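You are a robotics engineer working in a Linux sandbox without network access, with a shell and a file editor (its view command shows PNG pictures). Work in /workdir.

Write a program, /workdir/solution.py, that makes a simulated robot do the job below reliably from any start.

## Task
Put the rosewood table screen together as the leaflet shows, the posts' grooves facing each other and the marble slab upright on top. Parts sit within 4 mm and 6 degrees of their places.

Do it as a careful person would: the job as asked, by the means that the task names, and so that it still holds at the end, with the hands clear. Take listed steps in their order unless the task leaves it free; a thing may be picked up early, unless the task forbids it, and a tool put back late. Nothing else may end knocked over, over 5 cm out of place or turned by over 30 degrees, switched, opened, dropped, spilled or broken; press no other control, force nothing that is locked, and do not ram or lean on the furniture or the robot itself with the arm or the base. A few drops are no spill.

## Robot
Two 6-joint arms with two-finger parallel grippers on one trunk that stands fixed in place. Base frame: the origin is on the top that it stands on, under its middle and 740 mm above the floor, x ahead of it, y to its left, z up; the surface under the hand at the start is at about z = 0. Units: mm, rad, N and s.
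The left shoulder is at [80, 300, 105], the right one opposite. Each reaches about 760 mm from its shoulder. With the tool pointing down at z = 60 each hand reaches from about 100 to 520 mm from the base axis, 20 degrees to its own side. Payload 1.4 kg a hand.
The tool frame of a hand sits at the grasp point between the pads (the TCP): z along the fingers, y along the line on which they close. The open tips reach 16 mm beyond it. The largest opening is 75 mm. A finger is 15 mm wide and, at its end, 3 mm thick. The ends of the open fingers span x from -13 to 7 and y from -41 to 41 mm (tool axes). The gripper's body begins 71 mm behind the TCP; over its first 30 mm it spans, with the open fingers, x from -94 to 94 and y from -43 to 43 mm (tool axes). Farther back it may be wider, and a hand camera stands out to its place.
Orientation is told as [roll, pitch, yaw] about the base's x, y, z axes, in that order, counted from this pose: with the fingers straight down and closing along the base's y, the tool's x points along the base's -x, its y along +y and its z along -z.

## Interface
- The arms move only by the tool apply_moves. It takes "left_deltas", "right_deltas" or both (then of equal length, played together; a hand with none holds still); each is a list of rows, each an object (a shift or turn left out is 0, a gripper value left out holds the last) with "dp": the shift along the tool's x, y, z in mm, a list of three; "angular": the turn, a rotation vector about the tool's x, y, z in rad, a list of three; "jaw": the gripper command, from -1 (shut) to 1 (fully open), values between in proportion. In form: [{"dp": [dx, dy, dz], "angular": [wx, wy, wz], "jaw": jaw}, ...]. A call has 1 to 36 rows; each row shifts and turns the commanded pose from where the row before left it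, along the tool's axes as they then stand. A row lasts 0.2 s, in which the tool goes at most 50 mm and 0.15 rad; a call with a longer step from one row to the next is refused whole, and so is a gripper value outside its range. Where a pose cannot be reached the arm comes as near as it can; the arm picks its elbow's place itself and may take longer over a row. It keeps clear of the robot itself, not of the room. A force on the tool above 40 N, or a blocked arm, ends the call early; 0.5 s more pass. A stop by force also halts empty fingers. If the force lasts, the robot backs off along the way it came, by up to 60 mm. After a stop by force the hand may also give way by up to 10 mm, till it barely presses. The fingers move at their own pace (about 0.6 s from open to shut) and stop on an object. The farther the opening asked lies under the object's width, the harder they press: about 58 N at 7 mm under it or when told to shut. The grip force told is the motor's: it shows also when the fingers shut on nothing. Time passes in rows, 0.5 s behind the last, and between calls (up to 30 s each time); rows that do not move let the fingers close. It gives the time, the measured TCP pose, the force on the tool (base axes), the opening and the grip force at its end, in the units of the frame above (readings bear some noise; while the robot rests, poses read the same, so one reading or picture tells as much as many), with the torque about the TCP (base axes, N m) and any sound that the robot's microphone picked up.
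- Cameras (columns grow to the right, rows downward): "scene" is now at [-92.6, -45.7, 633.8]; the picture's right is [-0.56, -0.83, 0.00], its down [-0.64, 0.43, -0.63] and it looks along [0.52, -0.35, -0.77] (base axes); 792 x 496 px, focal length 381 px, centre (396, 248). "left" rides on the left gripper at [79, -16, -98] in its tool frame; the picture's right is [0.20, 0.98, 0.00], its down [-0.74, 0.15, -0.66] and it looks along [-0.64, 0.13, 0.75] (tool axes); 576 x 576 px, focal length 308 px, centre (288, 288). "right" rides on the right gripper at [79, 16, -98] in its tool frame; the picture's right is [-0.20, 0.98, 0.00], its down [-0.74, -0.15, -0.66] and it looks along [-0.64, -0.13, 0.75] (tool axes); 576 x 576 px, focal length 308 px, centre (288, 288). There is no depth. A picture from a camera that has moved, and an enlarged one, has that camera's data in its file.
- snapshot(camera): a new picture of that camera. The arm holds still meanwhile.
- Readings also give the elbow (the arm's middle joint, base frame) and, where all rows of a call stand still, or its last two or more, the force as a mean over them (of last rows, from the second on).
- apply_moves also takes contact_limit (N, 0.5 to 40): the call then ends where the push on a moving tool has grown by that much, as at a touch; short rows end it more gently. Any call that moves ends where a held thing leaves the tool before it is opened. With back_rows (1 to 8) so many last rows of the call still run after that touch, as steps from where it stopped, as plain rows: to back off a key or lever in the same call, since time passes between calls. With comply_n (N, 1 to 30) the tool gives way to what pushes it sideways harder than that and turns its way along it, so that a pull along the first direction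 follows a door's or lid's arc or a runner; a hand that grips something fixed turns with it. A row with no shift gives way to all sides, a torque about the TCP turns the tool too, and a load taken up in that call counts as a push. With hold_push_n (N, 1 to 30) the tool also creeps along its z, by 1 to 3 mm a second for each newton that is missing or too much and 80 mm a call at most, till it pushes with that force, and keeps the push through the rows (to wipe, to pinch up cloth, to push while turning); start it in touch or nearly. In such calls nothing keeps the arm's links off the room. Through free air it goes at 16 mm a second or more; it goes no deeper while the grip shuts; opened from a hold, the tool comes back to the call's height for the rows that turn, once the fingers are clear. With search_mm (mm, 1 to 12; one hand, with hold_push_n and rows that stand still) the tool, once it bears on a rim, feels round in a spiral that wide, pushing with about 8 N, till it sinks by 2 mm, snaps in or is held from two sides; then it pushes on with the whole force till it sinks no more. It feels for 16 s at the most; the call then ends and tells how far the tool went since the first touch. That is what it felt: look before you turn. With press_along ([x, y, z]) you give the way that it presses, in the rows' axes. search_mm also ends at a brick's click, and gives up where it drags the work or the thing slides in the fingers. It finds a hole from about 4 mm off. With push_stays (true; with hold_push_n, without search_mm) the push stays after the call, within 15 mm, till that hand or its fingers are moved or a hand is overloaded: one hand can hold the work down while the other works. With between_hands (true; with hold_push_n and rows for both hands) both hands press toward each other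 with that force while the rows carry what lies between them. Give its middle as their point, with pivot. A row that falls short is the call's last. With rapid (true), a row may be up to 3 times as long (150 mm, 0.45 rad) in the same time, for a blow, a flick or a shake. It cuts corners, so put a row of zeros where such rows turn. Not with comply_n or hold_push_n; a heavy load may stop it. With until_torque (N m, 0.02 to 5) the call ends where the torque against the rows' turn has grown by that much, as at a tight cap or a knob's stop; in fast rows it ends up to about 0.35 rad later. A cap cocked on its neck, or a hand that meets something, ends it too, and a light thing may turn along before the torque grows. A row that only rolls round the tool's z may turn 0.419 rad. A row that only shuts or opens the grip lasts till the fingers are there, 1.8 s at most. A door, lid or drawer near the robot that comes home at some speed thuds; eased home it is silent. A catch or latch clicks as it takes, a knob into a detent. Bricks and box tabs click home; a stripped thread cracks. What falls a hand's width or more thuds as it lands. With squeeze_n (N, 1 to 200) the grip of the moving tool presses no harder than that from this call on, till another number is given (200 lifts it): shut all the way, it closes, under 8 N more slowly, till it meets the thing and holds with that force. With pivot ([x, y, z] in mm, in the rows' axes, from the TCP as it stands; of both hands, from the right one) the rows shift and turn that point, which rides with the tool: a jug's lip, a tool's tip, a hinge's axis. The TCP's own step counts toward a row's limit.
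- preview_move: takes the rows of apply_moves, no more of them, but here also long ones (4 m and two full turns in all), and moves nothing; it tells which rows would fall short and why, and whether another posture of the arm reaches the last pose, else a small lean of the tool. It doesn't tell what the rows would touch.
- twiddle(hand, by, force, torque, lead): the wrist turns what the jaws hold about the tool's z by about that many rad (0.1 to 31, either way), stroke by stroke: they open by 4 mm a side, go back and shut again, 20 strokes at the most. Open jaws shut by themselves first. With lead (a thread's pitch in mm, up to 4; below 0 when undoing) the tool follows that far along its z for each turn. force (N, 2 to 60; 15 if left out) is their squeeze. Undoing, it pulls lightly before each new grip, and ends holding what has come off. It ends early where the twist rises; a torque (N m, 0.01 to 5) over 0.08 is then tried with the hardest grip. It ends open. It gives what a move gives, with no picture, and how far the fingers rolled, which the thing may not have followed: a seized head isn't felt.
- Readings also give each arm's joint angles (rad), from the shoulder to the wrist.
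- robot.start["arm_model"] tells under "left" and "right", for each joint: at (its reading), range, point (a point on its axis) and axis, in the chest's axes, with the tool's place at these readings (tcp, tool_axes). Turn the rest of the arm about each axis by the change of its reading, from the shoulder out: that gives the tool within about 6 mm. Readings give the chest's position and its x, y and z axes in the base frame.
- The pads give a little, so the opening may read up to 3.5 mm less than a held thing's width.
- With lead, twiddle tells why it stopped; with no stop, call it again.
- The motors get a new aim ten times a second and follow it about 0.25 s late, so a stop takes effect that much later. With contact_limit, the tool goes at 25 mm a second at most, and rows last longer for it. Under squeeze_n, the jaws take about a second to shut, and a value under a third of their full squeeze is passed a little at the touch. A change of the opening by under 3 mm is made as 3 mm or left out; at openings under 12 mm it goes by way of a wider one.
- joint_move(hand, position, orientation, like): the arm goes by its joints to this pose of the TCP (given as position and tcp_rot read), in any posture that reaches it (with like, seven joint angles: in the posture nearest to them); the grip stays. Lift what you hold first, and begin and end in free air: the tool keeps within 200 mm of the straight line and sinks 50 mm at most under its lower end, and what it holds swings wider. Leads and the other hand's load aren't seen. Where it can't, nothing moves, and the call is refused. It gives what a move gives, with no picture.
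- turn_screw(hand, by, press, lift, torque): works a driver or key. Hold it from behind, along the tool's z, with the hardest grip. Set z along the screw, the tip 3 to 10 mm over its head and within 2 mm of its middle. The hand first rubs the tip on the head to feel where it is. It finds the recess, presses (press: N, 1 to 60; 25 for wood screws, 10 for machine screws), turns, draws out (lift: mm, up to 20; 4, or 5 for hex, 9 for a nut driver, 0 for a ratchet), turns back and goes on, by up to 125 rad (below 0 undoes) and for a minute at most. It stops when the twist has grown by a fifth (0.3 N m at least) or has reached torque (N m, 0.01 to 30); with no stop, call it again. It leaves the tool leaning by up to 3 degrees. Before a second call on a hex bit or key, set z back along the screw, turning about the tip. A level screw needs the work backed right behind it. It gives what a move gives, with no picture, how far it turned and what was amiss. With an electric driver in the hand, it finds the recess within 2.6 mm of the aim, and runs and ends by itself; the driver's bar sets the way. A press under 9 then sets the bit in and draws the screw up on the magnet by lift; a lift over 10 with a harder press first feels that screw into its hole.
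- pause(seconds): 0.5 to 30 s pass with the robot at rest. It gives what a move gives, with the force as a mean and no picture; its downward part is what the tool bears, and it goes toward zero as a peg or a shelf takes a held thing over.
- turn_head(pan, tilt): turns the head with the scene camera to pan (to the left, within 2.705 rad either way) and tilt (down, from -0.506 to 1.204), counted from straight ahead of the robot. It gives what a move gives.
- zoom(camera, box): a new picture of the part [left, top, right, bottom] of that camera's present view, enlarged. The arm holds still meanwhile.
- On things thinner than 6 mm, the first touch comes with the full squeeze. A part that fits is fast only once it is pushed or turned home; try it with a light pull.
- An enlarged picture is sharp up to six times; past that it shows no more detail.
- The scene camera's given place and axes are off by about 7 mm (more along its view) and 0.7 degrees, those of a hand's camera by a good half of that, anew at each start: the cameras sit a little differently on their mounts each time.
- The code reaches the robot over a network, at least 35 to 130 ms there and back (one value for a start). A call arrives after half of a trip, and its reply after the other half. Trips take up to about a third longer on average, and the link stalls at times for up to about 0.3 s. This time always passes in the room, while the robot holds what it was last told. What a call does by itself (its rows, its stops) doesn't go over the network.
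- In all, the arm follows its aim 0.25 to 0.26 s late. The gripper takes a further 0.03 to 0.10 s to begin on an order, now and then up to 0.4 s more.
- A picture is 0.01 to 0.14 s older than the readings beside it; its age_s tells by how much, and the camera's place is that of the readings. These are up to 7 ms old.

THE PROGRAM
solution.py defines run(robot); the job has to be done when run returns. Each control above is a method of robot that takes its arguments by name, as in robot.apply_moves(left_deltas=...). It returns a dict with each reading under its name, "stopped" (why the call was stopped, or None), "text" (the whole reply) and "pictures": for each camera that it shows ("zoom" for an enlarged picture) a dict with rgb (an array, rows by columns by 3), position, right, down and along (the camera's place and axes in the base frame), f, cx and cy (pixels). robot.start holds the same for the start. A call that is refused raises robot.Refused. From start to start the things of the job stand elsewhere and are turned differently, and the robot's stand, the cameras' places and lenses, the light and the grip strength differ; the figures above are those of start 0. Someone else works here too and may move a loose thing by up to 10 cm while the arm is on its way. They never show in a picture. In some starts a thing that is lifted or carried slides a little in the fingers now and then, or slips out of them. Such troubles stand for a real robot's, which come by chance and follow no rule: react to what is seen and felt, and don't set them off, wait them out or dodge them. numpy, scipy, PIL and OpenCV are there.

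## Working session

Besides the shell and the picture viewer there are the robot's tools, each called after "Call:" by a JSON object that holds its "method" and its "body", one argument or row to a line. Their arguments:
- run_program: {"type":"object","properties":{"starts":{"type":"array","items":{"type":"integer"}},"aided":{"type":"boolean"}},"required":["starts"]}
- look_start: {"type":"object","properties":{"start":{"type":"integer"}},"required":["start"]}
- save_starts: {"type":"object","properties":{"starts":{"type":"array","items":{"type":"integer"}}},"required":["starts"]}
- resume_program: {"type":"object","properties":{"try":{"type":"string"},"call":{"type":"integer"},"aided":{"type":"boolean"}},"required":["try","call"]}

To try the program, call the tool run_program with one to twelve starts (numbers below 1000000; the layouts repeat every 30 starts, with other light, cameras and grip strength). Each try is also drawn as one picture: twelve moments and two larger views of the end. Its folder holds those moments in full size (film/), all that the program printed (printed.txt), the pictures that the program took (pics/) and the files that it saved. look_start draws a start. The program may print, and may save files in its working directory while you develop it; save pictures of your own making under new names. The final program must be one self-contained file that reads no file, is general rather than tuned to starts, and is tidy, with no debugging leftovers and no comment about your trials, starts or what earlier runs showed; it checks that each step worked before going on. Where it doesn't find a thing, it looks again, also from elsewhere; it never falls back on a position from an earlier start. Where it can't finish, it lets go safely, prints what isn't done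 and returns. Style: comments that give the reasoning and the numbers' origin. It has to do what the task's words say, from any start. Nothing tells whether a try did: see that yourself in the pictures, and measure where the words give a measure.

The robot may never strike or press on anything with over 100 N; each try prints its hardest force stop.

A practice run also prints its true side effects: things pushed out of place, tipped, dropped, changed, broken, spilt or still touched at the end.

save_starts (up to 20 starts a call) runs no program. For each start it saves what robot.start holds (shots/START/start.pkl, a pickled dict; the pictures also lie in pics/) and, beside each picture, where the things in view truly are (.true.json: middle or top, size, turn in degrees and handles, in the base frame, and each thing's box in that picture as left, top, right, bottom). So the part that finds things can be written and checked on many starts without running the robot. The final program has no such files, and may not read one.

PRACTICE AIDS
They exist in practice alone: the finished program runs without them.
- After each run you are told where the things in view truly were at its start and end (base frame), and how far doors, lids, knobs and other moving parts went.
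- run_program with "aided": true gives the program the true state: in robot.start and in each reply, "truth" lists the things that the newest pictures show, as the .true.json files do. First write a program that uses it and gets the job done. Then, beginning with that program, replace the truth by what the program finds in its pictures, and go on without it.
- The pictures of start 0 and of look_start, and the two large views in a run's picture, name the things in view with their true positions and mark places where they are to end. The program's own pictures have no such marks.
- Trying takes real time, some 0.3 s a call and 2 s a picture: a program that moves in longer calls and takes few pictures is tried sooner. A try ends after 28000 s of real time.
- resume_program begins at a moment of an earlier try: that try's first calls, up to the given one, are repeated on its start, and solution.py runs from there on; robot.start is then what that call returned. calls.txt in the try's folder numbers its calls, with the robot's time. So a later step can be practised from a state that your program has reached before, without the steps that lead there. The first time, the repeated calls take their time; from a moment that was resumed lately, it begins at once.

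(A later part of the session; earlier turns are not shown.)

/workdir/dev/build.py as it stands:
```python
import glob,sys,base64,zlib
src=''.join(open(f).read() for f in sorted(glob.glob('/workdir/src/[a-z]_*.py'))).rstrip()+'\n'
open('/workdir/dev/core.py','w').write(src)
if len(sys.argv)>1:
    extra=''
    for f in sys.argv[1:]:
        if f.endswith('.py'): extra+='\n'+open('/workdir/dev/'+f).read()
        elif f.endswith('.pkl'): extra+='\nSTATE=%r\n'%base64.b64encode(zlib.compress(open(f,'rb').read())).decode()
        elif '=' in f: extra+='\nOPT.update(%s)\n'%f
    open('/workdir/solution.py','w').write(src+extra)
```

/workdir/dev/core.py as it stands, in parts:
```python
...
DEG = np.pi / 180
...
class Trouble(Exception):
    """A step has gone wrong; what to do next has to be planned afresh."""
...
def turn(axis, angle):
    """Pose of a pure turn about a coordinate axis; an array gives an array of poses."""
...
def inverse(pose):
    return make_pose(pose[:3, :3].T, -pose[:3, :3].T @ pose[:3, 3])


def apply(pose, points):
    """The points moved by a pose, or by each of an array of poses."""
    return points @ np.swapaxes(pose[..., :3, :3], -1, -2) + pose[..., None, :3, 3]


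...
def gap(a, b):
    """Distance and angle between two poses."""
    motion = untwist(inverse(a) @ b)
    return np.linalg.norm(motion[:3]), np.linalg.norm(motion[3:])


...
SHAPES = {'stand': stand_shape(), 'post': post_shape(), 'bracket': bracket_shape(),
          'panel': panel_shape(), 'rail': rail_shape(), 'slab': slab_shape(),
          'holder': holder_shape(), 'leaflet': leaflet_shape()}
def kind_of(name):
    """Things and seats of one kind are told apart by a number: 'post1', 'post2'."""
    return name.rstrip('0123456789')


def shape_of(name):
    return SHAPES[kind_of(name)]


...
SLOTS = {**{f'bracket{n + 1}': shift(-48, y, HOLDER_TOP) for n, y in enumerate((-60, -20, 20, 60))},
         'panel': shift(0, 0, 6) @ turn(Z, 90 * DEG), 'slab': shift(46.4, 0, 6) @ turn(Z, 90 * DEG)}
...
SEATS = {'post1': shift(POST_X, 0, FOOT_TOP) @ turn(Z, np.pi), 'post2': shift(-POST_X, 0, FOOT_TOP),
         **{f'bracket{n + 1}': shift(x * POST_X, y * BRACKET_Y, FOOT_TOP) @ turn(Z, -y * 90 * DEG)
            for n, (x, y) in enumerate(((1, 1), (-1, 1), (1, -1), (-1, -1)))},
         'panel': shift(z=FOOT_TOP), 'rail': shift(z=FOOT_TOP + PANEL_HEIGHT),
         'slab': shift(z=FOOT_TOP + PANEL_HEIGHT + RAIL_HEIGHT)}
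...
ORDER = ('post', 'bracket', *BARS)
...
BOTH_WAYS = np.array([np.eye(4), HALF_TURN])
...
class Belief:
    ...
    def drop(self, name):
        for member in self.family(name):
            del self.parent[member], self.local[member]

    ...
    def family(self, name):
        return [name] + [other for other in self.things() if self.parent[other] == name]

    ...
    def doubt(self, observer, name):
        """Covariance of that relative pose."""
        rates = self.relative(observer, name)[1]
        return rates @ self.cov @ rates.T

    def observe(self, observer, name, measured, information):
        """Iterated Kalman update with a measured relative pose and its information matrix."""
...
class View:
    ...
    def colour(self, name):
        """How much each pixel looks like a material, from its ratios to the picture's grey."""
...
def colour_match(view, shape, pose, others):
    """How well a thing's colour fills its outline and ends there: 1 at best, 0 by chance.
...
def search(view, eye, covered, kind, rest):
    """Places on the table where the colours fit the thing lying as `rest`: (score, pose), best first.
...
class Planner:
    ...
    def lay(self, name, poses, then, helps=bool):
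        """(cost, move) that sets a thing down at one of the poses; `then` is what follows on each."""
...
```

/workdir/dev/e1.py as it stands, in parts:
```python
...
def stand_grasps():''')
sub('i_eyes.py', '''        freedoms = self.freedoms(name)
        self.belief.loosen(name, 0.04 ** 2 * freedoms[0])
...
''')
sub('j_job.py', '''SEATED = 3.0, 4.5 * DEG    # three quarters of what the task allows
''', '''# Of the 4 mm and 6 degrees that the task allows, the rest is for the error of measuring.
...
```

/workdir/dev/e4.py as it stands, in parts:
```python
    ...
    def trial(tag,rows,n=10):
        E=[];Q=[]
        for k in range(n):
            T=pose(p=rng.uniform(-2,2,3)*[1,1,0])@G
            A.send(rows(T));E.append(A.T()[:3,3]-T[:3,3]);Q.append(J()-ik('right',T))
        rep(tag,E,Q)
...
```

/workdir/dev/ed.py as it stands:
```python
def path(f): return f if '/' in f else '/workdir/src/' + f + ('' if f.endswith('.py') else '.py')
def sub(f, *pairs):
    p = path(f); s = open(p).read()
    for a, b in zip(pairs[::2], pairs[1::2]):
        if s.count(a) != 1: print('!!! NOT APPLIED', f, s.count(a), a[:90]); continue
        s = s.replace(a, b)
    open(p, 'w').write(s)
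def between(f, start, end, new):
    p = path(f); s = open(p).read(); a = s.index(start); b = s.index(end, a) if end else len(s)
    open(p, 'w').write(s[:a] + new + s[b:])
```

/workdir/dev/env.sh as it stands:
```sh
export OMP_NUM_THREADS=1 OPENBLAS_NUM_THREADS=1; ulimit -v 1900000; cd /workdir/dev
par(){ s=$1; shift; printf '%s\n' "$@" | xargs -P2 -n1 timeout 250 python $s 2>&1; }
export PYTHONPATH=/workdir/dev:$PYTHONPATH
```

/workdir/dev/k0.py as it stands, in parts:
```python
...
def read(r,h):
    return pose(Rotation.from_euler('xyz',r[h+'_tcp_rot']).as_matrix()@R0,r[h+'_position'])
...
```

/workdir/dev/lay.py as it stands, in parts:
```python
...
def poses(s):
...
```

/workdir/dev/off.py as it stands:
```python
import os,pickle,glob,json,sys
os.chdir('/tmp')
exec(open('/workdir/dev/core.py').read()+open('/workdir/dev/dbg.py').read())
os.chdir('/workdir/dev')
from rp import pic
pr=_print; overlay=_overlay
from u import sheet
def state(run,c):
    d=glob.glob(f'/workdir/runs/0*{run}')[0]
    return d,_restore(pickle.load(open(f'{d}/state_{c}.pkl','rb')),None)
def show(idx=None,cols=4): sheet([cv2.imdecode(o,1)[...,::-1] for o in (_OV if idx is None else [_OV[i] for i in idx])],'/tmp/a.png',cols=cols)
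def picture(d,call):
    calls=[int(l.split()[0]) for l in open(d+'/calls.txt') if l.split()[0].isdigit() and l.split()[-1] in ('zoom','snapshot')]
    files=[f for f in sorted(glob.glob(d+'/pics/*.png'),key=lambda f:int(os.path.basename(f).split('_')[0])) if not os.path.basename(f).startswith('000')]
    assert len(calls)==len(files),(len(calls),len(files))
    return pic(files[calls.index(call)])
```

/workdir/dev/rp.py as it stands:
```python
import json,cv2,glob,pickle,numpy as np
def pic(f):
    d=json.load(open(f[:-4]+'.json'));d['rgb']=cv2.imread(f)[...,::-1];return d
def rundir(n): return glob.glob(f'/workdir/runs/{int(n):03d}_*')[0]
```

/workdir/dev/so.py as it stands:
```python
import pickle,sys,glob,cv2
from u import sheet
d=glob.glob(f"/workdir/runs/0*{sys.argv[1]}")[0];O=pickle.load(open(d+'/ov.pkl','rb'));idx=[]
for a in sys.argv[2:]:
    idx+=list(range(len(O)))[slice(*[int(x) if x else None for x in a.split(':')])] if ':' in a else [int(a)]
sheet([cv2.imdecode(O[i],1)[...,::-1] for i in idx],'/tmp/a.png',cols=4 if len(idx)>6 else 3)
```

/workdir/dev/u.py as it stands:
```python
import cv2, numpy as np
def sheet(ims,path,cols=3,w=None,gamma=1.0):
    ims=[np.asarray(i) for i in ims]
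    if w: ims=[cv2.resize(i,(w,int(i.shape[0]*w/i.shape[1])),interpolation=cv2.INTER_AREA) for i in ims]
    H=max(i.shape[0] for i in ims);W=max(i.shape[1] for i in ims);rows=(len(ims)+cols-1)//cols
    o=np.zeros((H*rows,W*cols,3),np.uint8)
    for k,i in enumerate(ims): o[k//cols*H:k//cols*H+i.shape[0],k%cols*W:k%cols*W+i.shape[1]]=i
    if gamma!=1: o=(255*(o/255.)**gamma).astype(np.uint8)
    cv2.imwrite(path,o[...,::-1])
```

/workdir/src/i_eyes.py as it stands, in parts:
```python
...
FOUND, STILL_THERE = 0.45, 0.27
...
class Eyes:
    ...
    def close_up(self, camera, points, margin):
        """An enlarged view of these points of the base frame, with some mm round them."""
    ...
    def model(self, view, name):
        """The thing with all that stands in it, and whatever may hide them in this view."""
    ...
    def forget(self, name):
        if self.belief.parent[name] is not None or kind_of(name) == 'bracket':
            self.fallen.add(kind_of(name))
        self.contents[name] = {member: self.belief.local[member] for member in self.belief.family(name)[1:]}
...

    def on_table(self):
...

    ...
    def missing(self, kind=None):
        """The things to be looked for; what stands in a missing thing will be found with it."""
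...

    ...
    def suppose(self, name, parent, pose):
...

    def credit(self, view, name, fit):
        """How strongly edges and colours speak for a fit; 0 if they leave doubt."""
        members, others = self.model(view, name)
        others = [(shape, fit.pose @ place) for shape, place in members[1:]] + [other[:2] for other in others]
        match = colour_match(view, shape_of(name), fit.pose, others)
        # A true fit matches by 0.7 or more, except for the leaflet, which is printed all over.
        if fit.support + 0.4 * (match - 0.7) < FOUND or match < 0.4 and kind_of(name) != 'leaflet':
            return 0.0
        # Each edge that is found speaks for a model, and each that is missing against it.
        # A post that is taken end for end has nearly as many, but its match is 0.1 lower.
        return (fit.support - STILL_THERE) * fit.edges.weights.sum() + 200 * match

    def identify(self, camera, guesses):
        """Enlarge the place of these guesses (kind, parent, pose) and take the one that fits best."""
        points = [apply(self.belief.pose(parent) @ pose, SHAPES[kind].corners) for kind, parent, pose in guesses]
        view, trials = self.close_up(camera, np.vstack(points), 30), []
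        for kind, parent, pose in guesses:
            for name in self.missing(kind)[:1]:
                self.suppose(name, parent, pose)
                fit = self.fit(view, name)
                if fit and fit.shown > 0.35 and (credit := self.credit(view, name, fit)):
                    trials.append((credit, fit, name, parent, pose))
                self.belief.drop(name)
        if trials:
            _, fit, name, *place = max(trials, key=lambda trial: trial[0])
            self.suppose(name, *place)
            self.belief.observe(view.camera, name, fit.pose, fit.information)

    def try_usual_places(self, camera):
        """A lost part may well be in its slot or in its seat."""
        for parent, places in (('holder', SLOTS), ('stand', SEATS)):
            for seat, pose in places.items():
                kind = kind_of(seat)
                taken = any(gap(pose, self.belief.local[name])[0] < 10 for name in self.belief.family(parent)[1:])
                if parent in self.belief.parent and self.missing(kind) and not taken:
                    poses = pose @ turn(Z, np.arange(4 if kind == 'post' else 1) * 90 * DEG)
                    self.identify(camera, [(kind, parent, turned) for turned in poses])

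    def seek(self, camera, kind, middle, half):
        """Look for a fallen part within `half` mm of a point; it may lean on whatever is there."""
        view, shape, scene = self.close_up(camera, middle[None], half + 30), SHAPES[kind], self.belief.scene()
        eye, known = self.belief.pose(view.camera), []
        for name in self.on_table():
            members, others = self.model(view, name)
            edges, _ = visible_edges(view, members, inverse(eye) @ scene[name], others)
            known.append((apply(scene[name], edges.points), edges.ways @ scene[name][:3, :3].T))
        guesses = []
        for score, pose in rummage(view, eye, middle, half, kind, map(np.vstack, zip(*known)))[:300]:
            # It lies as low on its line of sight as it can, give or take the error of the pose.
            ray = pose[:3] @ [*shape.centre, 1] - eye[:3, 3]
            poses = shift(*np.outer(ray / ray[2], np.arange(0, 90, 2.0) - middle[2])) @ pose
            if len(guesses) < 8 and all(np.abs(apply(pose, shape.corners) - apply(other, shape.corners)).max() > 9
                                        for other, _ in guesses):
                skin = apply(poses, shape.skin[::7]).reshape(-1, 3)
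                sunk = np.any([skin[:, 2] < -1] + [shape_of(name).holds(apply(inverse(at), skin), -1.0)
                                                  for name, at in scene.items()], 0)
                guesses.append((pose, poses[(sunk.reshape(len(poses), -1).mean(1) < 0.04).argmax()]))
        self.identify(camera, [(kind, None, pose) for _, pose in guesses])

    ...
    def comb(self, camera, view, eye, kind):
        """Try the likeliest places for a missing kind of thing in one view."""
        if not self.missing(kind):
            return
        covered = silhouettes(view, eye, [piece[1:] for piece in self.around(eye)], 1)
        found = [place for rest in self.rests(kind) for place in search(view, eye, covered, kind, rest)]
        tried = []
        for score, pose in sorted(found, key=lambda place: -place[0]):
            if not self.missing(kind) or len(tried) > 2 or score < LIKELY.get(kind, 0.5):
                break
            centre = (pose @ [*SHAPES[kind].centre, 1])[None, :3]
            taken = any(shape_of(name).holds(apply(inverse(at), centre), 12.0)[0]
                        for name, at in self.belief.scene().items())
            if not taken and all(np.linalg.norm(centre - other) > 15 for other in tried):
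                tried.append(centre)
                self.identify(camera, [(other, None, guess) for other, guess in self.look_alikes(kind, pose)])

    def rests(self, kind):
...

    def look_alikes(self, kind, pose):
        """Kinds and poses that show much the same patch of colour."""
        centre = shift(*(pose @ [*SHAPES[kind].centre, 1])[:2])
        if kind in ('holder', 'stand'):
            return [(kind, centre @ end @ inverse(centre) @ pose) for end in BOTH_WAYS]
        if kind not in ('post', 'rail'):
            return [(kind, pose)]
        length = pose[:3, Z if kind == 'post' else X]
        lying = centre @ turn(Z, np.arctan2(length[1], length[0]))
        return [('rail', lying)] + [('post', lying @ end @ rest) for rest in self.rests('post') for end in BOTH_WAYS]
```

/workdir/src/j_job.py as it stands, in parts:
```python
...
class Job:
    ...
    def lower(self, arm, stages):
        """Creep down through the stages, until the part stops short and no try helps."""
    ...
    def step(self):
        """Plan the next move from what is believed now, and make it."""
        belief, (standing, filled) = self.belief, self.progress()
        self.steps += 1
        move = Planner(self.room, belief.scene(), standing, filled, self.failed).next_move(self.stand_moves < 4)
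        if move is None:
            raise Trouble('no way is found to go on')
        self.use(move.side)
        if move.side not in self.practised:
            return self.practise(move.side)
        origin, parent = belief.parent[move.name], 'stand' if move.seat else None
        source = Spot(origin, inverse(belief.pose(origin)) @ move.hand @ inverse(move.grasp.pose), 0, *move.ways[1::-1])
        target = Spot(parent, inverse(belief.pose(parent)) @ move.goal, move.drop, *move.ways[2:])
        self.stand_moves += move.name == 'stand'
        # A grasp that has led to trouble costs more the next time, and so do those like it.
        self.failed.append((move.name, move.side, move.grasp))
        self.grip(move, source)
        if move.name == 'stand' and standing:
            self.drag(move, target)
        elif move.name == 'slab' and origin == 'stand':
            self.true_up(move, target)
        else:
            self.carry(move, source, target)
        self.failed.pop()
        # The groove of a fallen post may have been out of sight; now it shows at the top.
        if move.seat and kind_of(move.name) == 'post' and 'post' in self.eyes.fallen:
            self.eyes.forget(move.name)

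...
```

```bash
cd /workdir; sed -n '1,/^def search/p' src/e_vision.py
```

```text
# ---------------------------------------------------------------------------------------------
# Seeing: fitting edge models to pictures, and searching pictures by colour
# ---------------------------------------------------------------------------------------------

Edges = namedtuple('Edges', 'points ways weights siblings air')
Fit = namedtuple('Fit', 'pose information support shown edges')
MODEL_ERROR = 0.2      # mm by which one edge of a model may be off, all along it
HALO = 0.2             # mm by which blur and rounded corners widen or narrow a whole outline
PIXEL_ERROR = 0.4      # scatter of a single sample of an edge


def camera_pose(picture):
    axes = np.array([picture['right'], picture['down'], picture['along']], float).T
    return make_pose(Rotation.from_matrix(axes).as_matrix(), picture['position'])


class View:
    """One picture, taken by the camera that is this node of the belief.

    A whole picture is mostly grey table and wall; an enlarged one is told what grey looks like.
    """

    def __init__(self, camera, picture, grey=None):
        self.camera, self.rgb = camera, picture['rgb'].astype(np.float32)
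        self.grey = np.maximum(np.median(self.rgb[::4, ::4], (0, 1)), 1) if grey is None else grey
        self.focal = picture['f']
        self.middle = np.array([picture['cx'], picture['cy']]) - 0.5    # pixel centres are whole
        self.size = np.array(self.rgb.shape[1::-1])
        red, green, blue = np.moveaxis(self.rgb, 2, 0)
        # Rosewood in glare is as bright as the table, so colour differences count as edges too.
        channels = np.dstack([(red + green + blue) / 3, 1.2 * (red - green), 0.8 * (green - blue)])
        self.channels = cv2.GaussianBlur(channels, (0, 0), 0.8)

    def project(self, points):
        """Pixels of points given in the camera's frame."""
        return self.middle + self.focal * points[..., :2] / np.maximum(points[..., 2:], 1.0)

    def covers(self, points, border=4):
        pixels = self.project(points)
        return ((pixels > border) & (pixels < self.size - 1 - border)).all(-1) & (points[..., 2] > 20)

    def normals(self, pose, edges):
        """Pixels of the edge samples, the edges' unit normals there, and pixels per mm."""
        points = apply(pose, edges.points)
        pixels = self.project(points)
        along = unit(self.project(apply(pose, edges.points + 0.2 * edges.ways)) - pixels)
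        return pixels, along[:, ::-1] * [-1, 1], self.focal / np.maximum(points[:, 2], 1.0)

    def motion(self, pose, points):
        """Sideways motion of the points, in mm as the camera sees it, for each twist of the pose."""
        seen = apply(pose, points)
        across = (np.eye(3)[:2] - (seen[:, :2] / seen[:, 2:])[..., None] * np.eye(3)[2]) @ pose[:3, :3]
        return np.concatenate([across, np.cross(points[:, None], across)], 2)

    def nearest_edges(self, pixels, normals, reach):
        """The clearest edge within about `reach` pixels along each normal: pixel, clarity 0..1."""
        offsets = np.arange(-np.ceil(2.5 * reach + 1), np.ceil(2.5 * reach + 1) + 0.1, 0.5)
        profile = 0
        for beside in (-2.0, 0.0, 2.0):
            line = (pixels + beside * normals[:, ::-1] * [-1, 1])[:, None]
            line = (line + offsets[:, None] * normals[:, None]).astype(np.float32)
            profile = profile + cv2.remap(self.channels, line, None, cv2.INTER_LINEAR,
                                          borderMode=cv2.BORDER_REPLICATE) / 3
        slope = np.linalg.norm(profile[:, 4:] - profile[:, :-4], axis=2) / 2
        before, at, after, offsets = slope[:, :-2], slope[:, 1:-1], slope[:, 2:], offsets[3:-3]
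        peaks = np.where((at > after) & (at >= before), at, 0)
        best = np.arange(len(at)), (np.sqrt(peaks) * np.exp(-0.5 * (offsets / reach) ** 2)).argmax(1)
        bend = np.minimum(before[best] - 2 * at[best] + after[best], -1e-6)
        offset = offsets[best[1]] + np.clip(0.25 * (before[best] - after[best]) / bend, -0.25, 0.25)
        # A slope of 2.5 grey levels a pixel stands well out of the cameras' grain.
        return pixels + offset[:, None] * normals, peaks[best] ** 2 / (peaks[best] ** 2 + 2.5 ** 2)

    def colour(self, name):
        """How much each pixel looks like a material, from its ratios to the picture's grey."""
        logs = np.log((cv2.GaussianBlur(self.rgb, (0, 0), 0.8) / self.grey + 0.08) / 1.08)
        red, yellow = logs[..., 0] - logs[..., 1], logs[..., :2].mean(2) - logs[..., 2]

        def ramp(value, low, high):
            return np.clip((value - low) / (high - low), 0, 1)

        # The grey table stays within 0.05 of 0; rosewood has red >= 0.1 even in glare and less
        # yellow than red; the pale woods have about twice as much yellow as red.
        if name == 'rosewood':
            return ramp(red, 0.03, 0.11) * ramp(1.3 * red - yellow, -0.08, 0.0)
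        if name == 'boxwood':
            return ramp(yellow, 0.12, 0.25) * ramp(yellow - 1.4 * red, 0.0, 0.08)
        return ramp(logs.mean(2) + 2 * np.clip(yellow, 0, 0.15), 0.0, 1.1) * ramp(-yellow, -0.3, -0.2)    # paper


def edge_maps(channels, factor, border):
    """Soft maps of a picture's edges in eight directions, shrunk by a factor and given a border."""
    small = cv2.resize(channels, None, fx=factor, fy=factor, interpolation=cv2.INTER_AREA)
    small = cv2.GaussianBlur(small, (0, 0), 0.9)
    across, down = cv2.Sobel(small, -1, 1, 0) / 8, cv2.Sobel(small, -1, 0, 1) / 8
    slopes = [np.linalg.norm(across * np.cos(a) + down * np.sin(a), axis=2)
              for a in np.arange(8, dtype=np.float32) * np.float32(np.pi / 8)]
    return [np.pad(np.tanh(np.maximum(slopes[k] - 0.5 * slopes[k - 4], 0) / 3), border) for k in range(8)]


def map_of(normals):
    """Which of the eight maps has the edges with these normals."""
    return np.round(np.arctan2(normals[:, 1], normals[:, 0]) / (np.pi / 8)).astype(int) % 8


def visible_edges(view, members, pose, others):
    """The edge samples that should show, and the share of the model's own that this is.

    `members` are shapes with their poses in one rigid frame, whose pose before the camera is
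    `pose`; `others` are bodies with their poses before the camera, and a margin for each.
    """
    parts, total = [], 0
    for shape, place in members:
        shown, air = shape.seen_from(inverse(pose @ place)[:3, 3])
        total += shown.sum()
        seen = apply(pose @ place, shape.points)
        shown &= view.covers(seen)
        seen -= 0.5 * unit(seen)
        mates = [(body, pose @ at, 0.0) for body, at in members if at is not place]
        for body, at, margin in mates + others:
            back = inverse(at)
            shown[shown] = ~body.hides(back[:3, 3], apply(back, seen[shown]), margin)
        parts.append((apply(place, shape.points[shown]), shape.ways[shown] @ place[:3, :3].T,
                      np.where(air[shown], 1.0, 0.5), shape.siblings[shown], air[shown]))
    edges = Edges(*map(np.concatenate, zip(*parts)))
    return edges, len(edges.points) / max(total, 1)


def likely_poses(view, edges, pose, cov, count=3):
    """Poses, among those that the covariance allows, whose edges lie on edges of the picture.

    Mostly the model is just shifted in the picture, so every shift is tried; the changes of its
    look are covered by random draws.
    """
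    edges = Edges(*(field[::len(edges.points) // 130 + 1] for field in edges))
    motion = view.motion(pose, edges.points)
    common = motion.mean(0)
    scale = np.median(view.normals(pose, edges)[2])
    shifts = common @ cov @ common.T + 0.5 * np.eye(2)
    warp = np.sqrt(np.einsum('nik,kl,nil->', motion - common, cov, motion - common) / len(motion))
    factor = min(1.0, 1.6 / scale, 22 / (scale * np.sqrt(np.trace(shifts))))
    reach = int(2.8 * np.sqrt(shifts.diagonal().max()) * scale * factor) + 1
    maps = edge_maps(view.channels, factor, reach)
    steps = np.arange(-reach, reach + 1) / (scale * factor)
    steps = np.dstack(np.meshgrid(steps, steps))
    unlikely = 0.006 * np.einsum('yxi,ij,yxj->yx', steps, np.linalg.inv(shifts), steps)
    follow = cov @ common.T @ np.linalg.inv(shifts)    # the likeliest twist for a shift
    random = np.random.default_rng(0)
    draws = random.multivariate_normal(np.zeros(6), 1.5 * cov, int(np.clip(10 * warp ** 2, 1, 90)))
    draws[0] = 0
    found = []
    for draw in draws - draws @ (follow @ common).T:
        pixels, normals, _ = view.normals(pose @ twist(draw), edges)
        score = np.zeros(unlikely.shape, np.float32)
        for (x, y), k, weight in zip(((pixels + 0.5) * factor).astype(int), map_of(normals), edges.weights):
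            patch = maps[k][y:y + 2 * reach + 1, x:x + 2 * reach + 1]
            if x >= 0 and y >= 0 and patch.shape == score.shape:
                score += patch if weight == 1 else weight * patch
        score = score / edges.weights.sum() - unlikely
        for _ in range(2):
            y, x = np.unravel_index(score.argmax(), score.shape)
            found.append((score[y, x], motion @ draw + steps[y, x]))
            score[max(y - 2, 0):y + 3, max(x - 2, 0):x + 3] = -1
    chosen = []
    for _, moved in sorted(found, key=lambda item: -item[0]):
        if len(chosen) < count and all(np.linalg.norm(moved - other, axis=1).mean() > 1.5 for other in chosen):
            chosen.append(moved)
    rates = motion.reshape(-1, 6)
    solve = np.linalg.solve(np.eye(6) + cov @ rates.T @ rates / 10, cov @ rates.T / 10)
    return [pose @ twist(solve @ moved.ravel()) for moved in chosen]


def refine(view, edges, pose, expected, cov, reaches):
    """Pull the model onto the nearest edges, which are sought within ever fewer mm.

    The halo is fitted as a seventh unknown, or a thin part's width would pass for its distance.
    """
    prior, halo = np.linalg.inv(np.pad(cov, (0, 1)) + np.diag([0] * 6 + [HALO ** 2])), 0.0
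    for reach in reaches:
        pixels, normals, scale = view.normals(pose, edges)
        reach = max(reach * np.median(scale), 0.9)
        targets, clarity = view.nearest_edges(pixels, normals, reach)
        # The samples of one edge share its model error, so together they count as two.
        variance = (PIXEL_ERROR / scale) ** 2 + MODEL_ERROR ** 2 * np.maximum(edges.siblings / 2, 1)
        for _ in range(3):
            miss = ((targets - view.project(apply(pose, edges.points))) * normals).sum(1) - halo * edges.air * scale
            agree = edges.weights * clarity / (1 + (miss / reach) ** 2) ** 2
            rates = np.c_[np.einsum('ni,nik->nk', normals, view.motion(pose, edges.points)), edges.air]
            weighted = rates.T * (agree / variance)
            information = weighted @ rates
            pull = weighted @ (miss / scale) + prior @ np.r_[untwist(inverse(pose) @ expected), -halo]
            step = np.linalg.solve(information + prior, pull)
            pose, halo = pose @ twist(step[:6]), halo + step[6]
    information -= np.outer(information[6], information[6]) / (information + prior)[6, 6]
    return pose, information[:6, :6], agree.sum() / edges.weights.sum()


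def fit_model(view, members, expected, cov, others):
    """Fit the members, as one rigid body, near their expected pose; None if too little shows."""
    cov = cov + spread(0.05, 0.02)
    edges, _ = visible_edges(view, members, expected, others)
    if len(edges.points) < 20:
        return None
    motion = view.motion(expected, edges.points)
    doubt = np.sqrt(np.einsum('nik,kl,nil->', motion, cov, motion) / len(motion))
    starts = [expected] + (likely_poses(view, edges, expected, cov) if doubt > 0.8 else [])

    def merit(result):
        off = untwist(inverse(expected) @ result[0])
        return result[2] - 0.003 * off @ np.linalg.solve(cov, off)

    pose = max((refine(view, edges, start, expected, cov, (min(doubt, 1.6), 1.0, 0.6))
                for start in starts), key=merit)[0]
    edges, shown = visible_edges(view, members, pose, others)
    if len(edges.points) < 20:
        return None
    return Fit(*refine(view, edges, pose, expected, cov, (0.6, 0.45, 0.4)), shown, edges)


def agreement(view, pose, edges, reach=0.6):
    """How clearly the picture has an edge within about so many mm of each sample, from 0 to 1."""
    pixels, normals, scale = view.normals(pose, edges)
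    reach = max(reach * np.median(scale), 0.9)
    targets, clarity = view.nearest_edges(pixels, normals, reach)
    return clarity / (1 + (((targets - pixels) * normals).sum(1) / reach) ** 2) ** 2


def slide_of(view, shape, pose):
    """How far a tall thing has slid down along its long edges, which leaves only its ends to tell."""
    def evidence(slide):
        slid = pose @ shift(z=-slide)
        edges, _ = visible_edges(view, [(shape, np.eye(4))], slid, [])
        ends = Edges(*(field[np.abs(edges.ways[:, 1]) > 0.9] for field in edges))
        return (agreement(view, slid, ends, 1.2) - 0.3).sum() if len(ends.points) else 0.0

    found = {slide: evidence(slide) for slide in np.arange(0, 24.0)}
    slide = max(found, key=found.get)
    return slide if slide > 1 and found[slide] > max(found[0] + 1.5, 0.8) else 0.0


def outdoes(view, fit, other):
    """Whether a fit explains the picture clearly better than another of the same model.

    Short of a great gain, only the edges that the two put in different places have a say: along
    the line of sight a pose can stray by several millimetres and gain 0.1 on all the rest.
    """
    pixels, normals, scale = view.normals(fit.pose, fit.edges)
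    apart = np.abs(((view.normals(other.pose, fit.edges)[0] - pixels) * normals).sum(1)) > 0.8 * scale
    gains = agreement(view, fit.pose, fit.edges) - agreement(view, other.pose, fit.edges) - 0.1
    gain = (fit.edges.weights * gains)[apart].sum()
    return fit.support > other.support + (0.0 if gain > 2.5 else 0.16)


def probes(kind, rest):
    """Points that have the thing's colour, and pairs of points of which at least one has not."""
    random = np.random.default_rng(0)
    if kind == 'leaflet':
        # The blank margin of its face, and the air beside it.
        face = turn(X, -np.arctan2(*LEAFLET_TOP))
        height = np.hypot(*LEAFLET_TOP)
        rim = [(x, 0, z, 0, 0, sign) for x in np.linspace(-190, 190, 9) for z, sign in ((0, -1), (height, 1))]
        rim += [(210 * sign, 0, z, sign, 0, 0) for z in np.linspace(20, height - 20, 9) for sign in (-1, 1)]
        rim = random.permutation(np.array(rim))
        outside = apply(face, rim[:, :3] + 10 * rim[:, 3:])
        return apply(face, rim[:, :3] - 8 * rim[:, 3:]), outside, outside
    shape = SHAPES[kind]
    corners = apply(rest, shape.corners)
    cloud = random.uniform(corners.min(0) - [12, 12, 0], corners.max(0) + [12, 12, 0], (6000, 3))
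    own = apply(inverse(rest), cloud)
    inside = cloud[shape.holds(own, -2.5)][:36]
    skin = apply(rest, shape.skin)
    away = np.linalg.norm(cloud[:1500, None, :2] - skin[::3, :2], axis=2).min(1)
    ring = cloud[:1500][(away > 7) & (away < 11)] * [1, 1, 0]
    # As many at the ends as along the sides, or the table's wooden rim would pass for a post.
    bearings = np.arctan2(*(ring[:, :2] / np.abs(ring[:, :2]).max(0)).T)
    ring = ring[np.cos(bearings - np.arange(36)[:, None] * 137.5 * DEG).argmax(1)]
    # Seen at a slant the thing covers the table behind it, but not the air above that spot.
    return inside, ring, ring + [0, 0, corners[:, 2].max()]


def silhouettes(view, eye, bodies, grow):
    """Mask of the pixels that these bodies (with poses in the base frame) cover."""
    mask = np.zeros(view.rgb.shape[:2], np.uint8)
    for body, pose in bodies:
        for solid in body.solids:
            seen = apply(inverse(eye) @ pose, solid)
            if (seen[:, 2] > 20).sum() >= 3:
                outline = cv2.convexHull(view.project(seen[seen[:, 2] > 20]).astype(np.int32))
                cv2.fillConvexPoly(mask, outline, 1)
                cv2.polylines(mask, [outline], True, 1, 2 * grow + 1)
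    return mask > 0


def colour_match(view, shape, pose, others):
    """How well a thing's colour fills its outline and ends there: 1 at best, 0 by chance.

    The poses of the thing and of the other bodies are in the camera's frame.
    """
    looks, free = view.colour(shape.colour), ~silhouettes(view, np.eye(4), others, 2)
    own, wider = (silhouettes(view, np.eye(4), [(shape, pose)], int(grow * view.focal / pose[2, 3])) for grow in (0, 6))
    inside, beside = looks[own & free], looks[wider & ~own & free]
    return (inside.sum() + 1) / (inside.size + 1) - beside.sum() / (beside.size + 1)


def lookup(view, eye, image, points, default):
    """The image's values at points of the base frame; the default outside the picture."""
    seen = apply(inverse(eye), points)
    x, y = np.moveaxis(np.clip(view.project(seen) + 0.5, 0, view.size - 1).astype(int), -1, 0)
    return np.where(view.covers(seen, 0), image[y, x], default)


def search(view, eye, covered, kind, rest):
```

```bash
cd /workdir/dev; . ./env.sh; python so.py 38_start107 1:5 6:14
```

```text
(no output)
```

View /tmp/a.png

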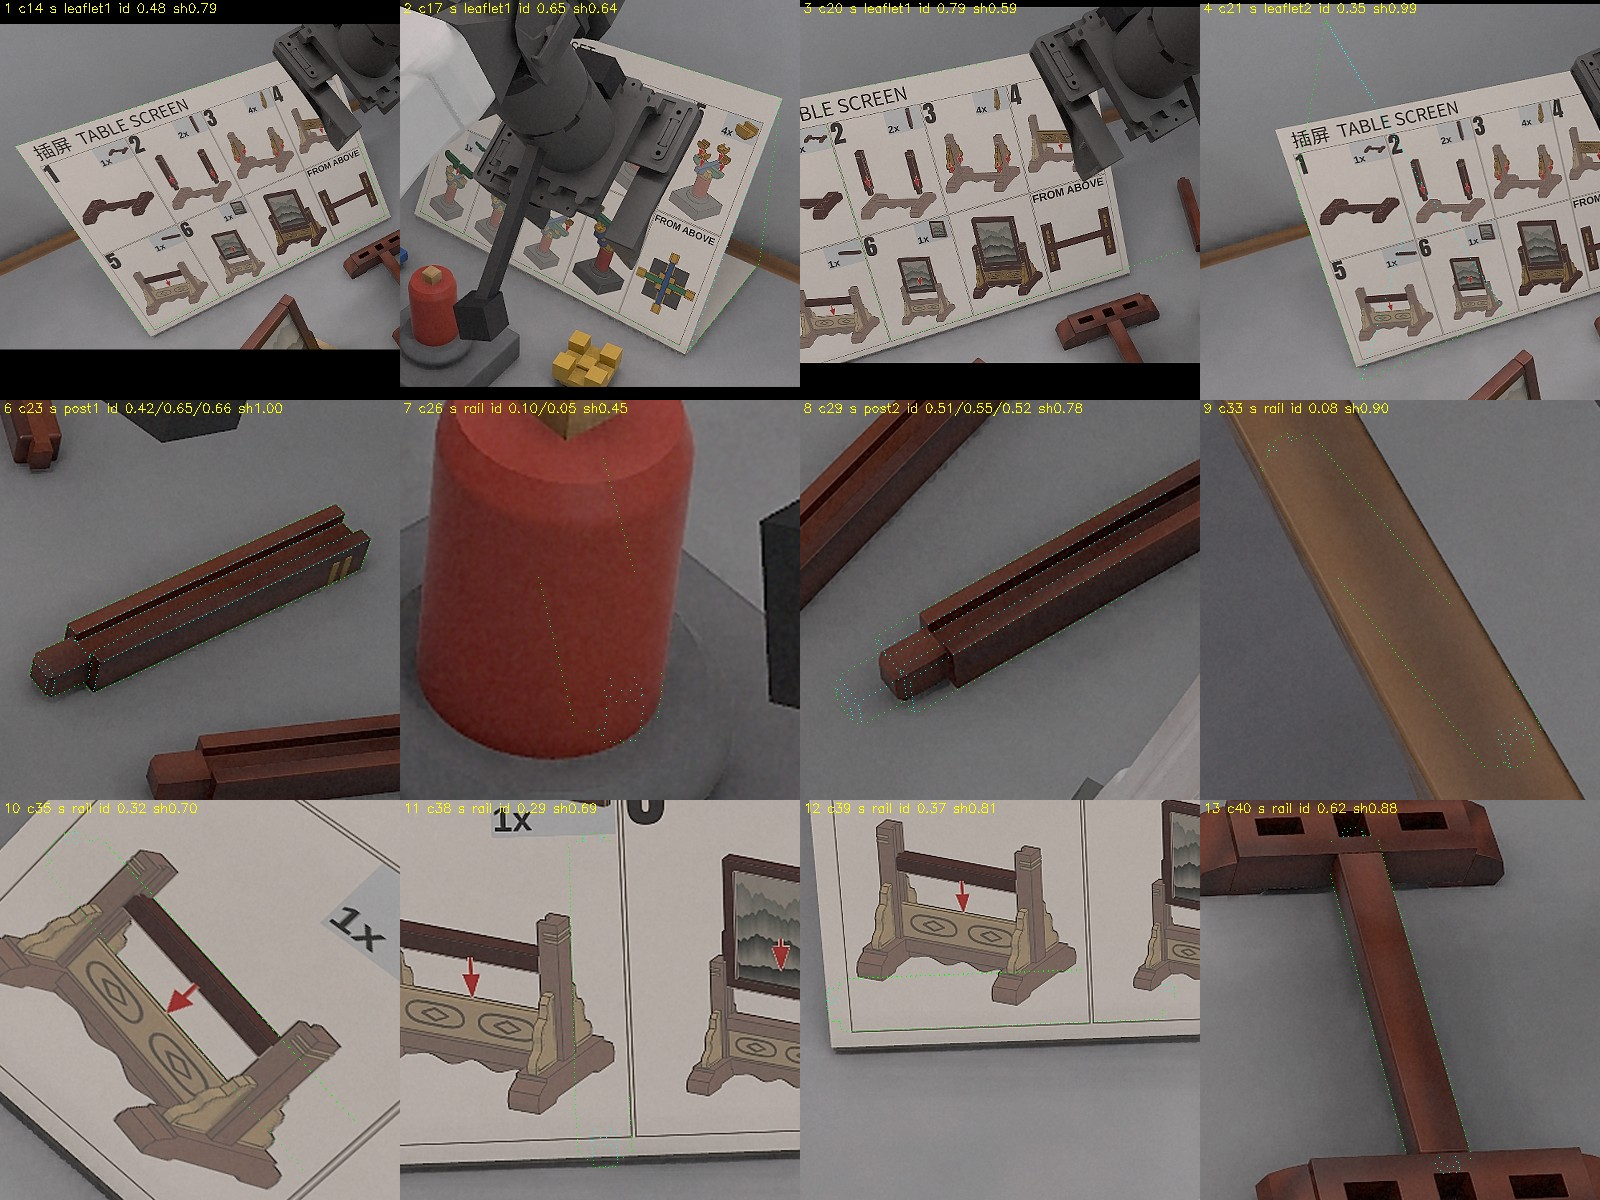

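```bash
cd /workdir/dev; . ./env.sh; cat lay.py | head -40; cat > sv.py <<'EOF'
from off import *
import lay,re
for d in sorted(glob.glob('/workdir/runs/0*')):
    n=int(d.split('/')[-1][:3]); s=int(d.split('start')[-1])
    if n<22 or n in range(29,38) or not os.path.exists(d+'/log.txt'): continue
    t=open(d+'/log.txt').read(); m=re.search(r'\[(\d+)\]   at ',t)
    if not m: continue
    at={a:np.array(b.split(),float) for a,b in re.findall(r'\[%s\]   at (\w+) \[([^\]]*)\]'%m.group(1),t)}
    P=lay.poses(s%30); out=[]
    for k,T in P.items():
        c=(T@[*shape_of(k).centre,1])[:2]
        e=min([np.linalg.norm(v[:2]-c) for a,v in at.items() if kind_of(a)==kind_of(k)],default=999)
        if e>9 and kind_of(k) not in('bracket','slab','panel'): out.append(f'{k}:{e:.0f}')
    lf=re.findall(r'credit leaflet\d support (\S+) match (\S+) size \d+ -> (\d+)',t)[:4]
    pr(n,s,'c'+m.group(1),*out,'| L' if 'leaflet1' in P else '| -',' '.join(f"{a}/{b}{'+' if c!='0' else ''}" for a,b,c in lf))
EOF
python sv.py
```

```text
import json,glob,numpy as np
def layout(s):
    out=[]
    for c in ('scene','right','left'):
        for t in json.load(open(f'/workdir/shots/{s}/pics/000_{c}.true.json'))['things']:
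            if not any(o['name']==t['name'] and o['centre']==t['centre'] for o in out): out.append(t)
    return out
if __name__=='__main__':
    for s in range(30):
        L=layout(s);f=lambda n:' '.join('(%d,%d,%d)'%(t['centre'][0],t['centre'][1],t['yaw']) for t in L if t['name']==n)
        print(s,'S',f('screen stand'),'P',f('grooved post'),'R',f('cross rail'),'H',f('carved panel'),'L',f('leaflet'),'C',f('column plinth'))
    print(sorted({t['name'] for s in range(30) for t in layout(s)}))
def poses(s):
    from core import shift,turn,X,Y,Z,DEG,SLOTS
    out={};n=0
    for t in layout(s):
        x,y,z=t['centre'];a=t['yaw']*DEG;k=t['name']
        if k=='screen stand': out['stand']=shift(x,y)@turn(Z,a)
        if k=='grooved post': n+=1;out[f'post{n}']=shift(x,y,9)@turn(Z,a)@turn(Y,-90*DEG)@shift(z=-53.5)
        if k=='cross rail': out['rail']=shift(x,y)@turn(Z,a)
        if k=='carved panel':
            out['holder']=H=shift(x,y)@turn(Z,a+90*DEG)
            for nm,T in SLOTS.items(): out[nm]=H@T
        if k=='leaflet' and y<200: out['leaflet1']=shift(x,y)@turn(Z,a)@shift(0,-96.5)
    return out
22 12 c37 stand:13 holder:12 rail:15 | - 
22 15 c28 stand:9 post1:9 post2:9 holder:11 | L 
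22 2 c27 stand:10 | L 
22 6 c34 stand:13 post1:13 post2:13 holder:12 rail:13 | L 
23 12 c50 | - 
23 15 c28 stand:9 post1:9 post2:9 holder:11 | L 
23 32 c28 leaflet1:9 | L 
23 36 c37 leaflet1:11 | L 
23 7 c54 | - 
24 12 c485 stand:222 post1:107 post2:121 | - 
25 35 c24 | - 
25 43 c36 | - 
25 46 c35 | - 
25 50 c45 | - 
25 60 c46 stand:10 post1:11 post2:11 leaflet1:23 | L 
26 33 c23 holder:9 rail:11 leaflet1:19 | L 
26 40 c24 stand:9 rail:786 | L 
26 41 c26 stand:12 post1:10 post2:11 holder:10 rail:11 leaflet1:14 | L 
26 45 c26 post1:9 post2:10 | L 
26 47 c26 stand:13 post1:31 post2:13 holder:12 rail:15 leaflet1:14 | L 
28 63 c26 leaflet1:11 | L 0.73/0.24+ 0.26/0.08 0.03/-0.03
28 66 c34 rail:9 leaflet1:14 | L 0.89/0.27+ 0.76/0.21+
28 70 c29 leaflet1:11 | L 0.76/0.22+ 0.13/-0.00 0.01/-0.03
28 71 c24 stand:10 post1:11 post2:12 holder:13 rail:12 leaflet1:21 | L 0.73/0.08+ 0.01/-0.13 0.01/-0.03
28 78 c41 leaflet1:999 | L 0.60/0.19 0.60/0.28 0.13/0.08 0.63/0.21
28 87 c57 post1:15 leaflet1:16 | L 0.68/0.25+ 0.13/0.05 0.11/-0.02
38 100 c20 stand:10 post1:11 post2:12 leaflet1:26 | L 0.72/0.26+ 0.02/-0.01 0.11/-0.02
38 105 c27 stand:9 post1:10 post2:11 rail:11 leaflet1:100 | L 0.59/0.32 0.55/0.09 0.73/0.09+ 0.29/0.31
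38 107 c40 post1:17 rail:283 leaflet1:106 | L 0.48/0.20 0.65/0.16 0.79/0.05+ 0.35/0.26
38 114 c43 | - 0.82/0.27+ 0.60/0.13
38 117 c92 leaflet1:13 | L 0.69/0.26+ 0.13/0.04 0.05/-0.02
38 99 c44 | - 0.80/0.23+ 0.58/0.23
```

```bash
cd /workdir/dev; . ./env.sh; cat > /tmp/e2.py <<'EOF'
import sys; sys.path.insert(0,'/workdir/dev')
from ed import *
between('i_eyes.py', "    def credit(self, view, name, fit):", "    def seek(self", '''    def credit(self, view, name, fit):
        """How strongly edges and colours speak for a fit; 0 if they leave doubt."""
        members, others = self.model(view, name)
        others = [(shape, fit.pose @ place) for shape, place in members[1:]] + [other[:2] for other in others]
        # A true fit matches by 0.7 or more.  A leaflet is printed all over, so there only the edges tell.
        match = 0.85 if kind_of(name) == 'leaflet' else colour_match(view, shape_of(name), fit.pose, others)
        if fit.support + 0.4 * (match - 0.7) < FOUND or match < 0.4:
            return 0.0
        # Each edge that is found speaks for a model, and each that is missing against it.
        # A post that is taken end for end has nearly as many, but its match is 0.1 lower.
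        return (fit.support - STILL_THERE) * fit.edges.weights.sum() + 200 * match

    def identify(self, camera, guesses):
        """Enlarge the place of these guesses (kind, parent, pose) and take the one that fits best.

        Returns the thing's name and its distance from the guess, or None.
        """
        belief = self.belief
        points = [apply(belief.pose(parent) @ pose, SHAPES[kind].corners) for kind, parent, pose in guesses]
        view, trials = self.close_up(camera, np.vstack(points), 30), []
        for kind, parent, pose in guesses:
            for name in self.missing(kind)[:1]:
                self.suppose(name, parent, pose)
                fit = self.fit(view, name)
                if fit and fit.shown > 0.35 and (credit := self.credit(view, name, fit)):
                    off = (belief.pose(view.camera) @ fit.pose - belief.pose(name))[:3] @ [*SHAPES[kind].centre, 1]
                    if parent is None or off[2] > -6:    # it cannot be lower than its seat
                        trials.append((credit, fit, np.linalg.norm(off), name, parent, pose))
                belief.drop(name)
        if not trials:
            return None
        _, fit, distance, name, *place = max(trials, key=lambda trial: trial[0])
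        self.suppose(name, *place)
        belief.observe(view.camera, name, fit.pose, fit.information)
        return name, distance

    def try_usual_places(self, camera):
        """A part that has slipped away may well be in its slot or in its seat."""
        for parent, places in (('holder', SLOTS), ('stand', SEATS)):
            for seat, pose in places.items():
                kind = kind_of(seat)
                taken = any(gap(pose, self.belief.local[name])[0] < 10 for name in self.belief.family(parent)[1:])
                if parent in self.belief.parent and kind in self.fallen and self.missing(kind) and not taken:
                    poses = pose @ turn(Z, np.arange(4 if kind == 'post' else 1) * 90 * DEG)
                    self.identify(camera, [(kind, parent, turned) for turned in poses])

''')
sub('i_eyes.py',
"""                self.identify(camera, [(other, None, guess) for other, guess in self.look_alikes(kind, pose)])
""","""                name, distance = self.identify(camera, self.look_alikes(kind, pose)) or (None, 0.0)
                # A fit that has come a long way may have stopped short of the truth, or seen only one end.
                if distance > 18 and kind != 'leaflet':
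                    guesses = self.look_alikes(kind_of(name), self.belief.pose(name))
                    self.belief.drop(name)
                    self.identify(camera, guesses)
""",
"""        \"\"\"Kinds and poses that show much the same patch of colour.\"\"\"
""","""        \"\"\"Guesses that show much the same patch of colour.\"\"\"
""",
"""[(kind, centre @ end @ inverse(centre) @ pose) for end in BOTH_WAYS]""","""[(kind, None, centre @ end @ inverse(centre) @ pose) for end in BOTH_WAYS]""",
"""            return [(kind, pose)]
""","""            return [(kind, None, pose)]
""",
"""        return [('rail', lying)] + [('post', lying @ end @ rest) for rest in self.rests('post') for end in BOTH_WAYS]
""","""        return [('rail', None, lying)] + [('post', None, lying @ end @ rest)
                                          for rest in self.rests('post') for end in BOTH_WAYS]
""")
sub('j_job.py',
"""        if move is None:
            raise Trouble('no way is found to go on')
""","""        if move is None:
            for name in self.eyes.on_table():    # one of them may have been taken for another
                if kind_of(name) in ORDER:
                    self.eyes.forget(name)
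            raise Trouble('no way is found to go on')
""")
EOF
python /tmp/e2.py; python build.py; grep -h -E "credit (post|rail|stand|holder)" ../runs/0[23]8*/log.txt | awk '$NF>0{print $3,$5,$7,$9,$NF}' | sed 's/[0-9] / /' | sort -k1,1 -k3,3n | awk '{printf "%s:%s/%s ",substr($1,1,2),$2,$3} END{print ""}'; grep -h -E " id " ../runs/0[23]8*/log.txt | grep -E "post|rail|stand|holder" | grep -v -E "id 0\.[0-3][0-9](/0\.[0-3][0-9])* " | sed -E 's/.*c[0-9]+ (.) (\w+) id (\S+) .*\[([^]]*)\]$/\2 \4/' | awk '{printf "%s:%.0f ",substr($1,1,2),sqrt($2*$2+$3*$3+$4*$4)} END{print ""}'
```

```text
ho:0.4/0.89 ho:0.4/0.95 ho:0.6/0.96 ho:0.6/0.96 ho:0.4/0.97 ho:0.5/0.97 ho:0.5/0.97 ho:0.6/0.97 ho:0.6/0.97 ho:0.4/0.98 ho:0.5/0.98 ho:0.6/0.98 ho:0.6/0.98 ho:0.5/0.99 po:0.57/0.68 po:0.63/0.69 po:0.73/0.72 po:0.64/0.74 po:0.52/0.75 po:0.52/0.76 po:0.48/0.77 po:0.77/0.77 po:0.51/0.79 po:0.52/0.79 po:0.71/0.79 po:0.62/0.80 po:0.68/0.80 po:0.70/0.80 po:0.53/0.81 po:0.72/0.81 po:0.55/0.82 po:0.55/0.83 po:0.59/0.83 po:0.67/0.83 po:0.58/0.84 po:0.60/0.84 po:0.62/0.84 po:0.63/0.84 po:0.64/0.84 po:0.69/0.84 po:0.65/0.85 po:0.69/0.85 po:0.58/0.87 po:0.69/0.87 po:0.77/0.87 po:0.77/0.89 po:0.62/0.90 po:0.64/0.90 po:0.68/0.91 po:0.62/0.92 po:0.72/0.93 po:0.74/0.94 po:0.60/0.95 po:0.62/0.95 po:0.64/0.95 po:0.67/0.95 po:0.70/0.95 po:0.71/0.95 po:0.80/0.95 po:0.66/0.96 po:0.72/0.96 po:0.76/0.96 ra:0.5/0.58 ra:0.5/0.65 ra:0.7/0.77 ra:0.5/0.84 ra:0.5/0.84 ra:0.8/0.87 ra:0.8/0.88 ra:0.7/0.90 ra:0.7/0.93 ra:0.8/0.94 ra:0.7/0.97 ra:0.7/0.97 ra:0.7/0.97 ra:0.6/1.00 st:0.6/0.83 st:0.6/0.83 st:0.7/0.90 st:0.7/0.90 st:0.7/0.94 st:0.7/0.94 st:0.7/0.94 st:0.7/0.94 st:0.7/0.94 st:0.7/0.94 st:0.6/0.95 st:0.6/0.95 st:0.7/0.95 st:0.7/0.95 st:0.7/0.95 st:0.7/0.95 st:0.7/0.95 st:0.7/0.95 st:0.6/0.96 st:0.6/0.96 st:0.7/0.96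 st:0.7/0.96 st:0.7/0.96 st:0.7/0.96 st:0.7/0.97 st:0.7/0.97 
ho:6 st:2 ra:6 po:6 po:10 ho:9 st:5 ra:6 po:9 po:6 po:6 ho:11 st:4 po:5 po:21 ra:16 ra:15 ra:14 ra:8 ho:4 st:12 po:12 ra:5 po:9 ho:6 st:6 po:27 po:22 po:22 ra:19 ho:5 st:8 ra:5 po:22 po:3 ho:7 st:3 ho:7 st:8 po:4 po:9 ra:9 ho:8 st:9 ra:8 po:14 po:5 ho:22 st:9 po:12 po:32 ra:51 ho:16 st:10 ra:7 po:3 po:4 ho:3 ho:39 st:11 ra:5 po:19 po:4 po:31 po:1 ho:2 ho:32 ho:12 ho:5 ho:9 st:5 po:4 ra:4 po:21 po:26 po:18 
```

```bash
cd /workdir/dev; . ./env.sh; python build.py dbg.py maxtroubles=3
```

```text
(no output)
```

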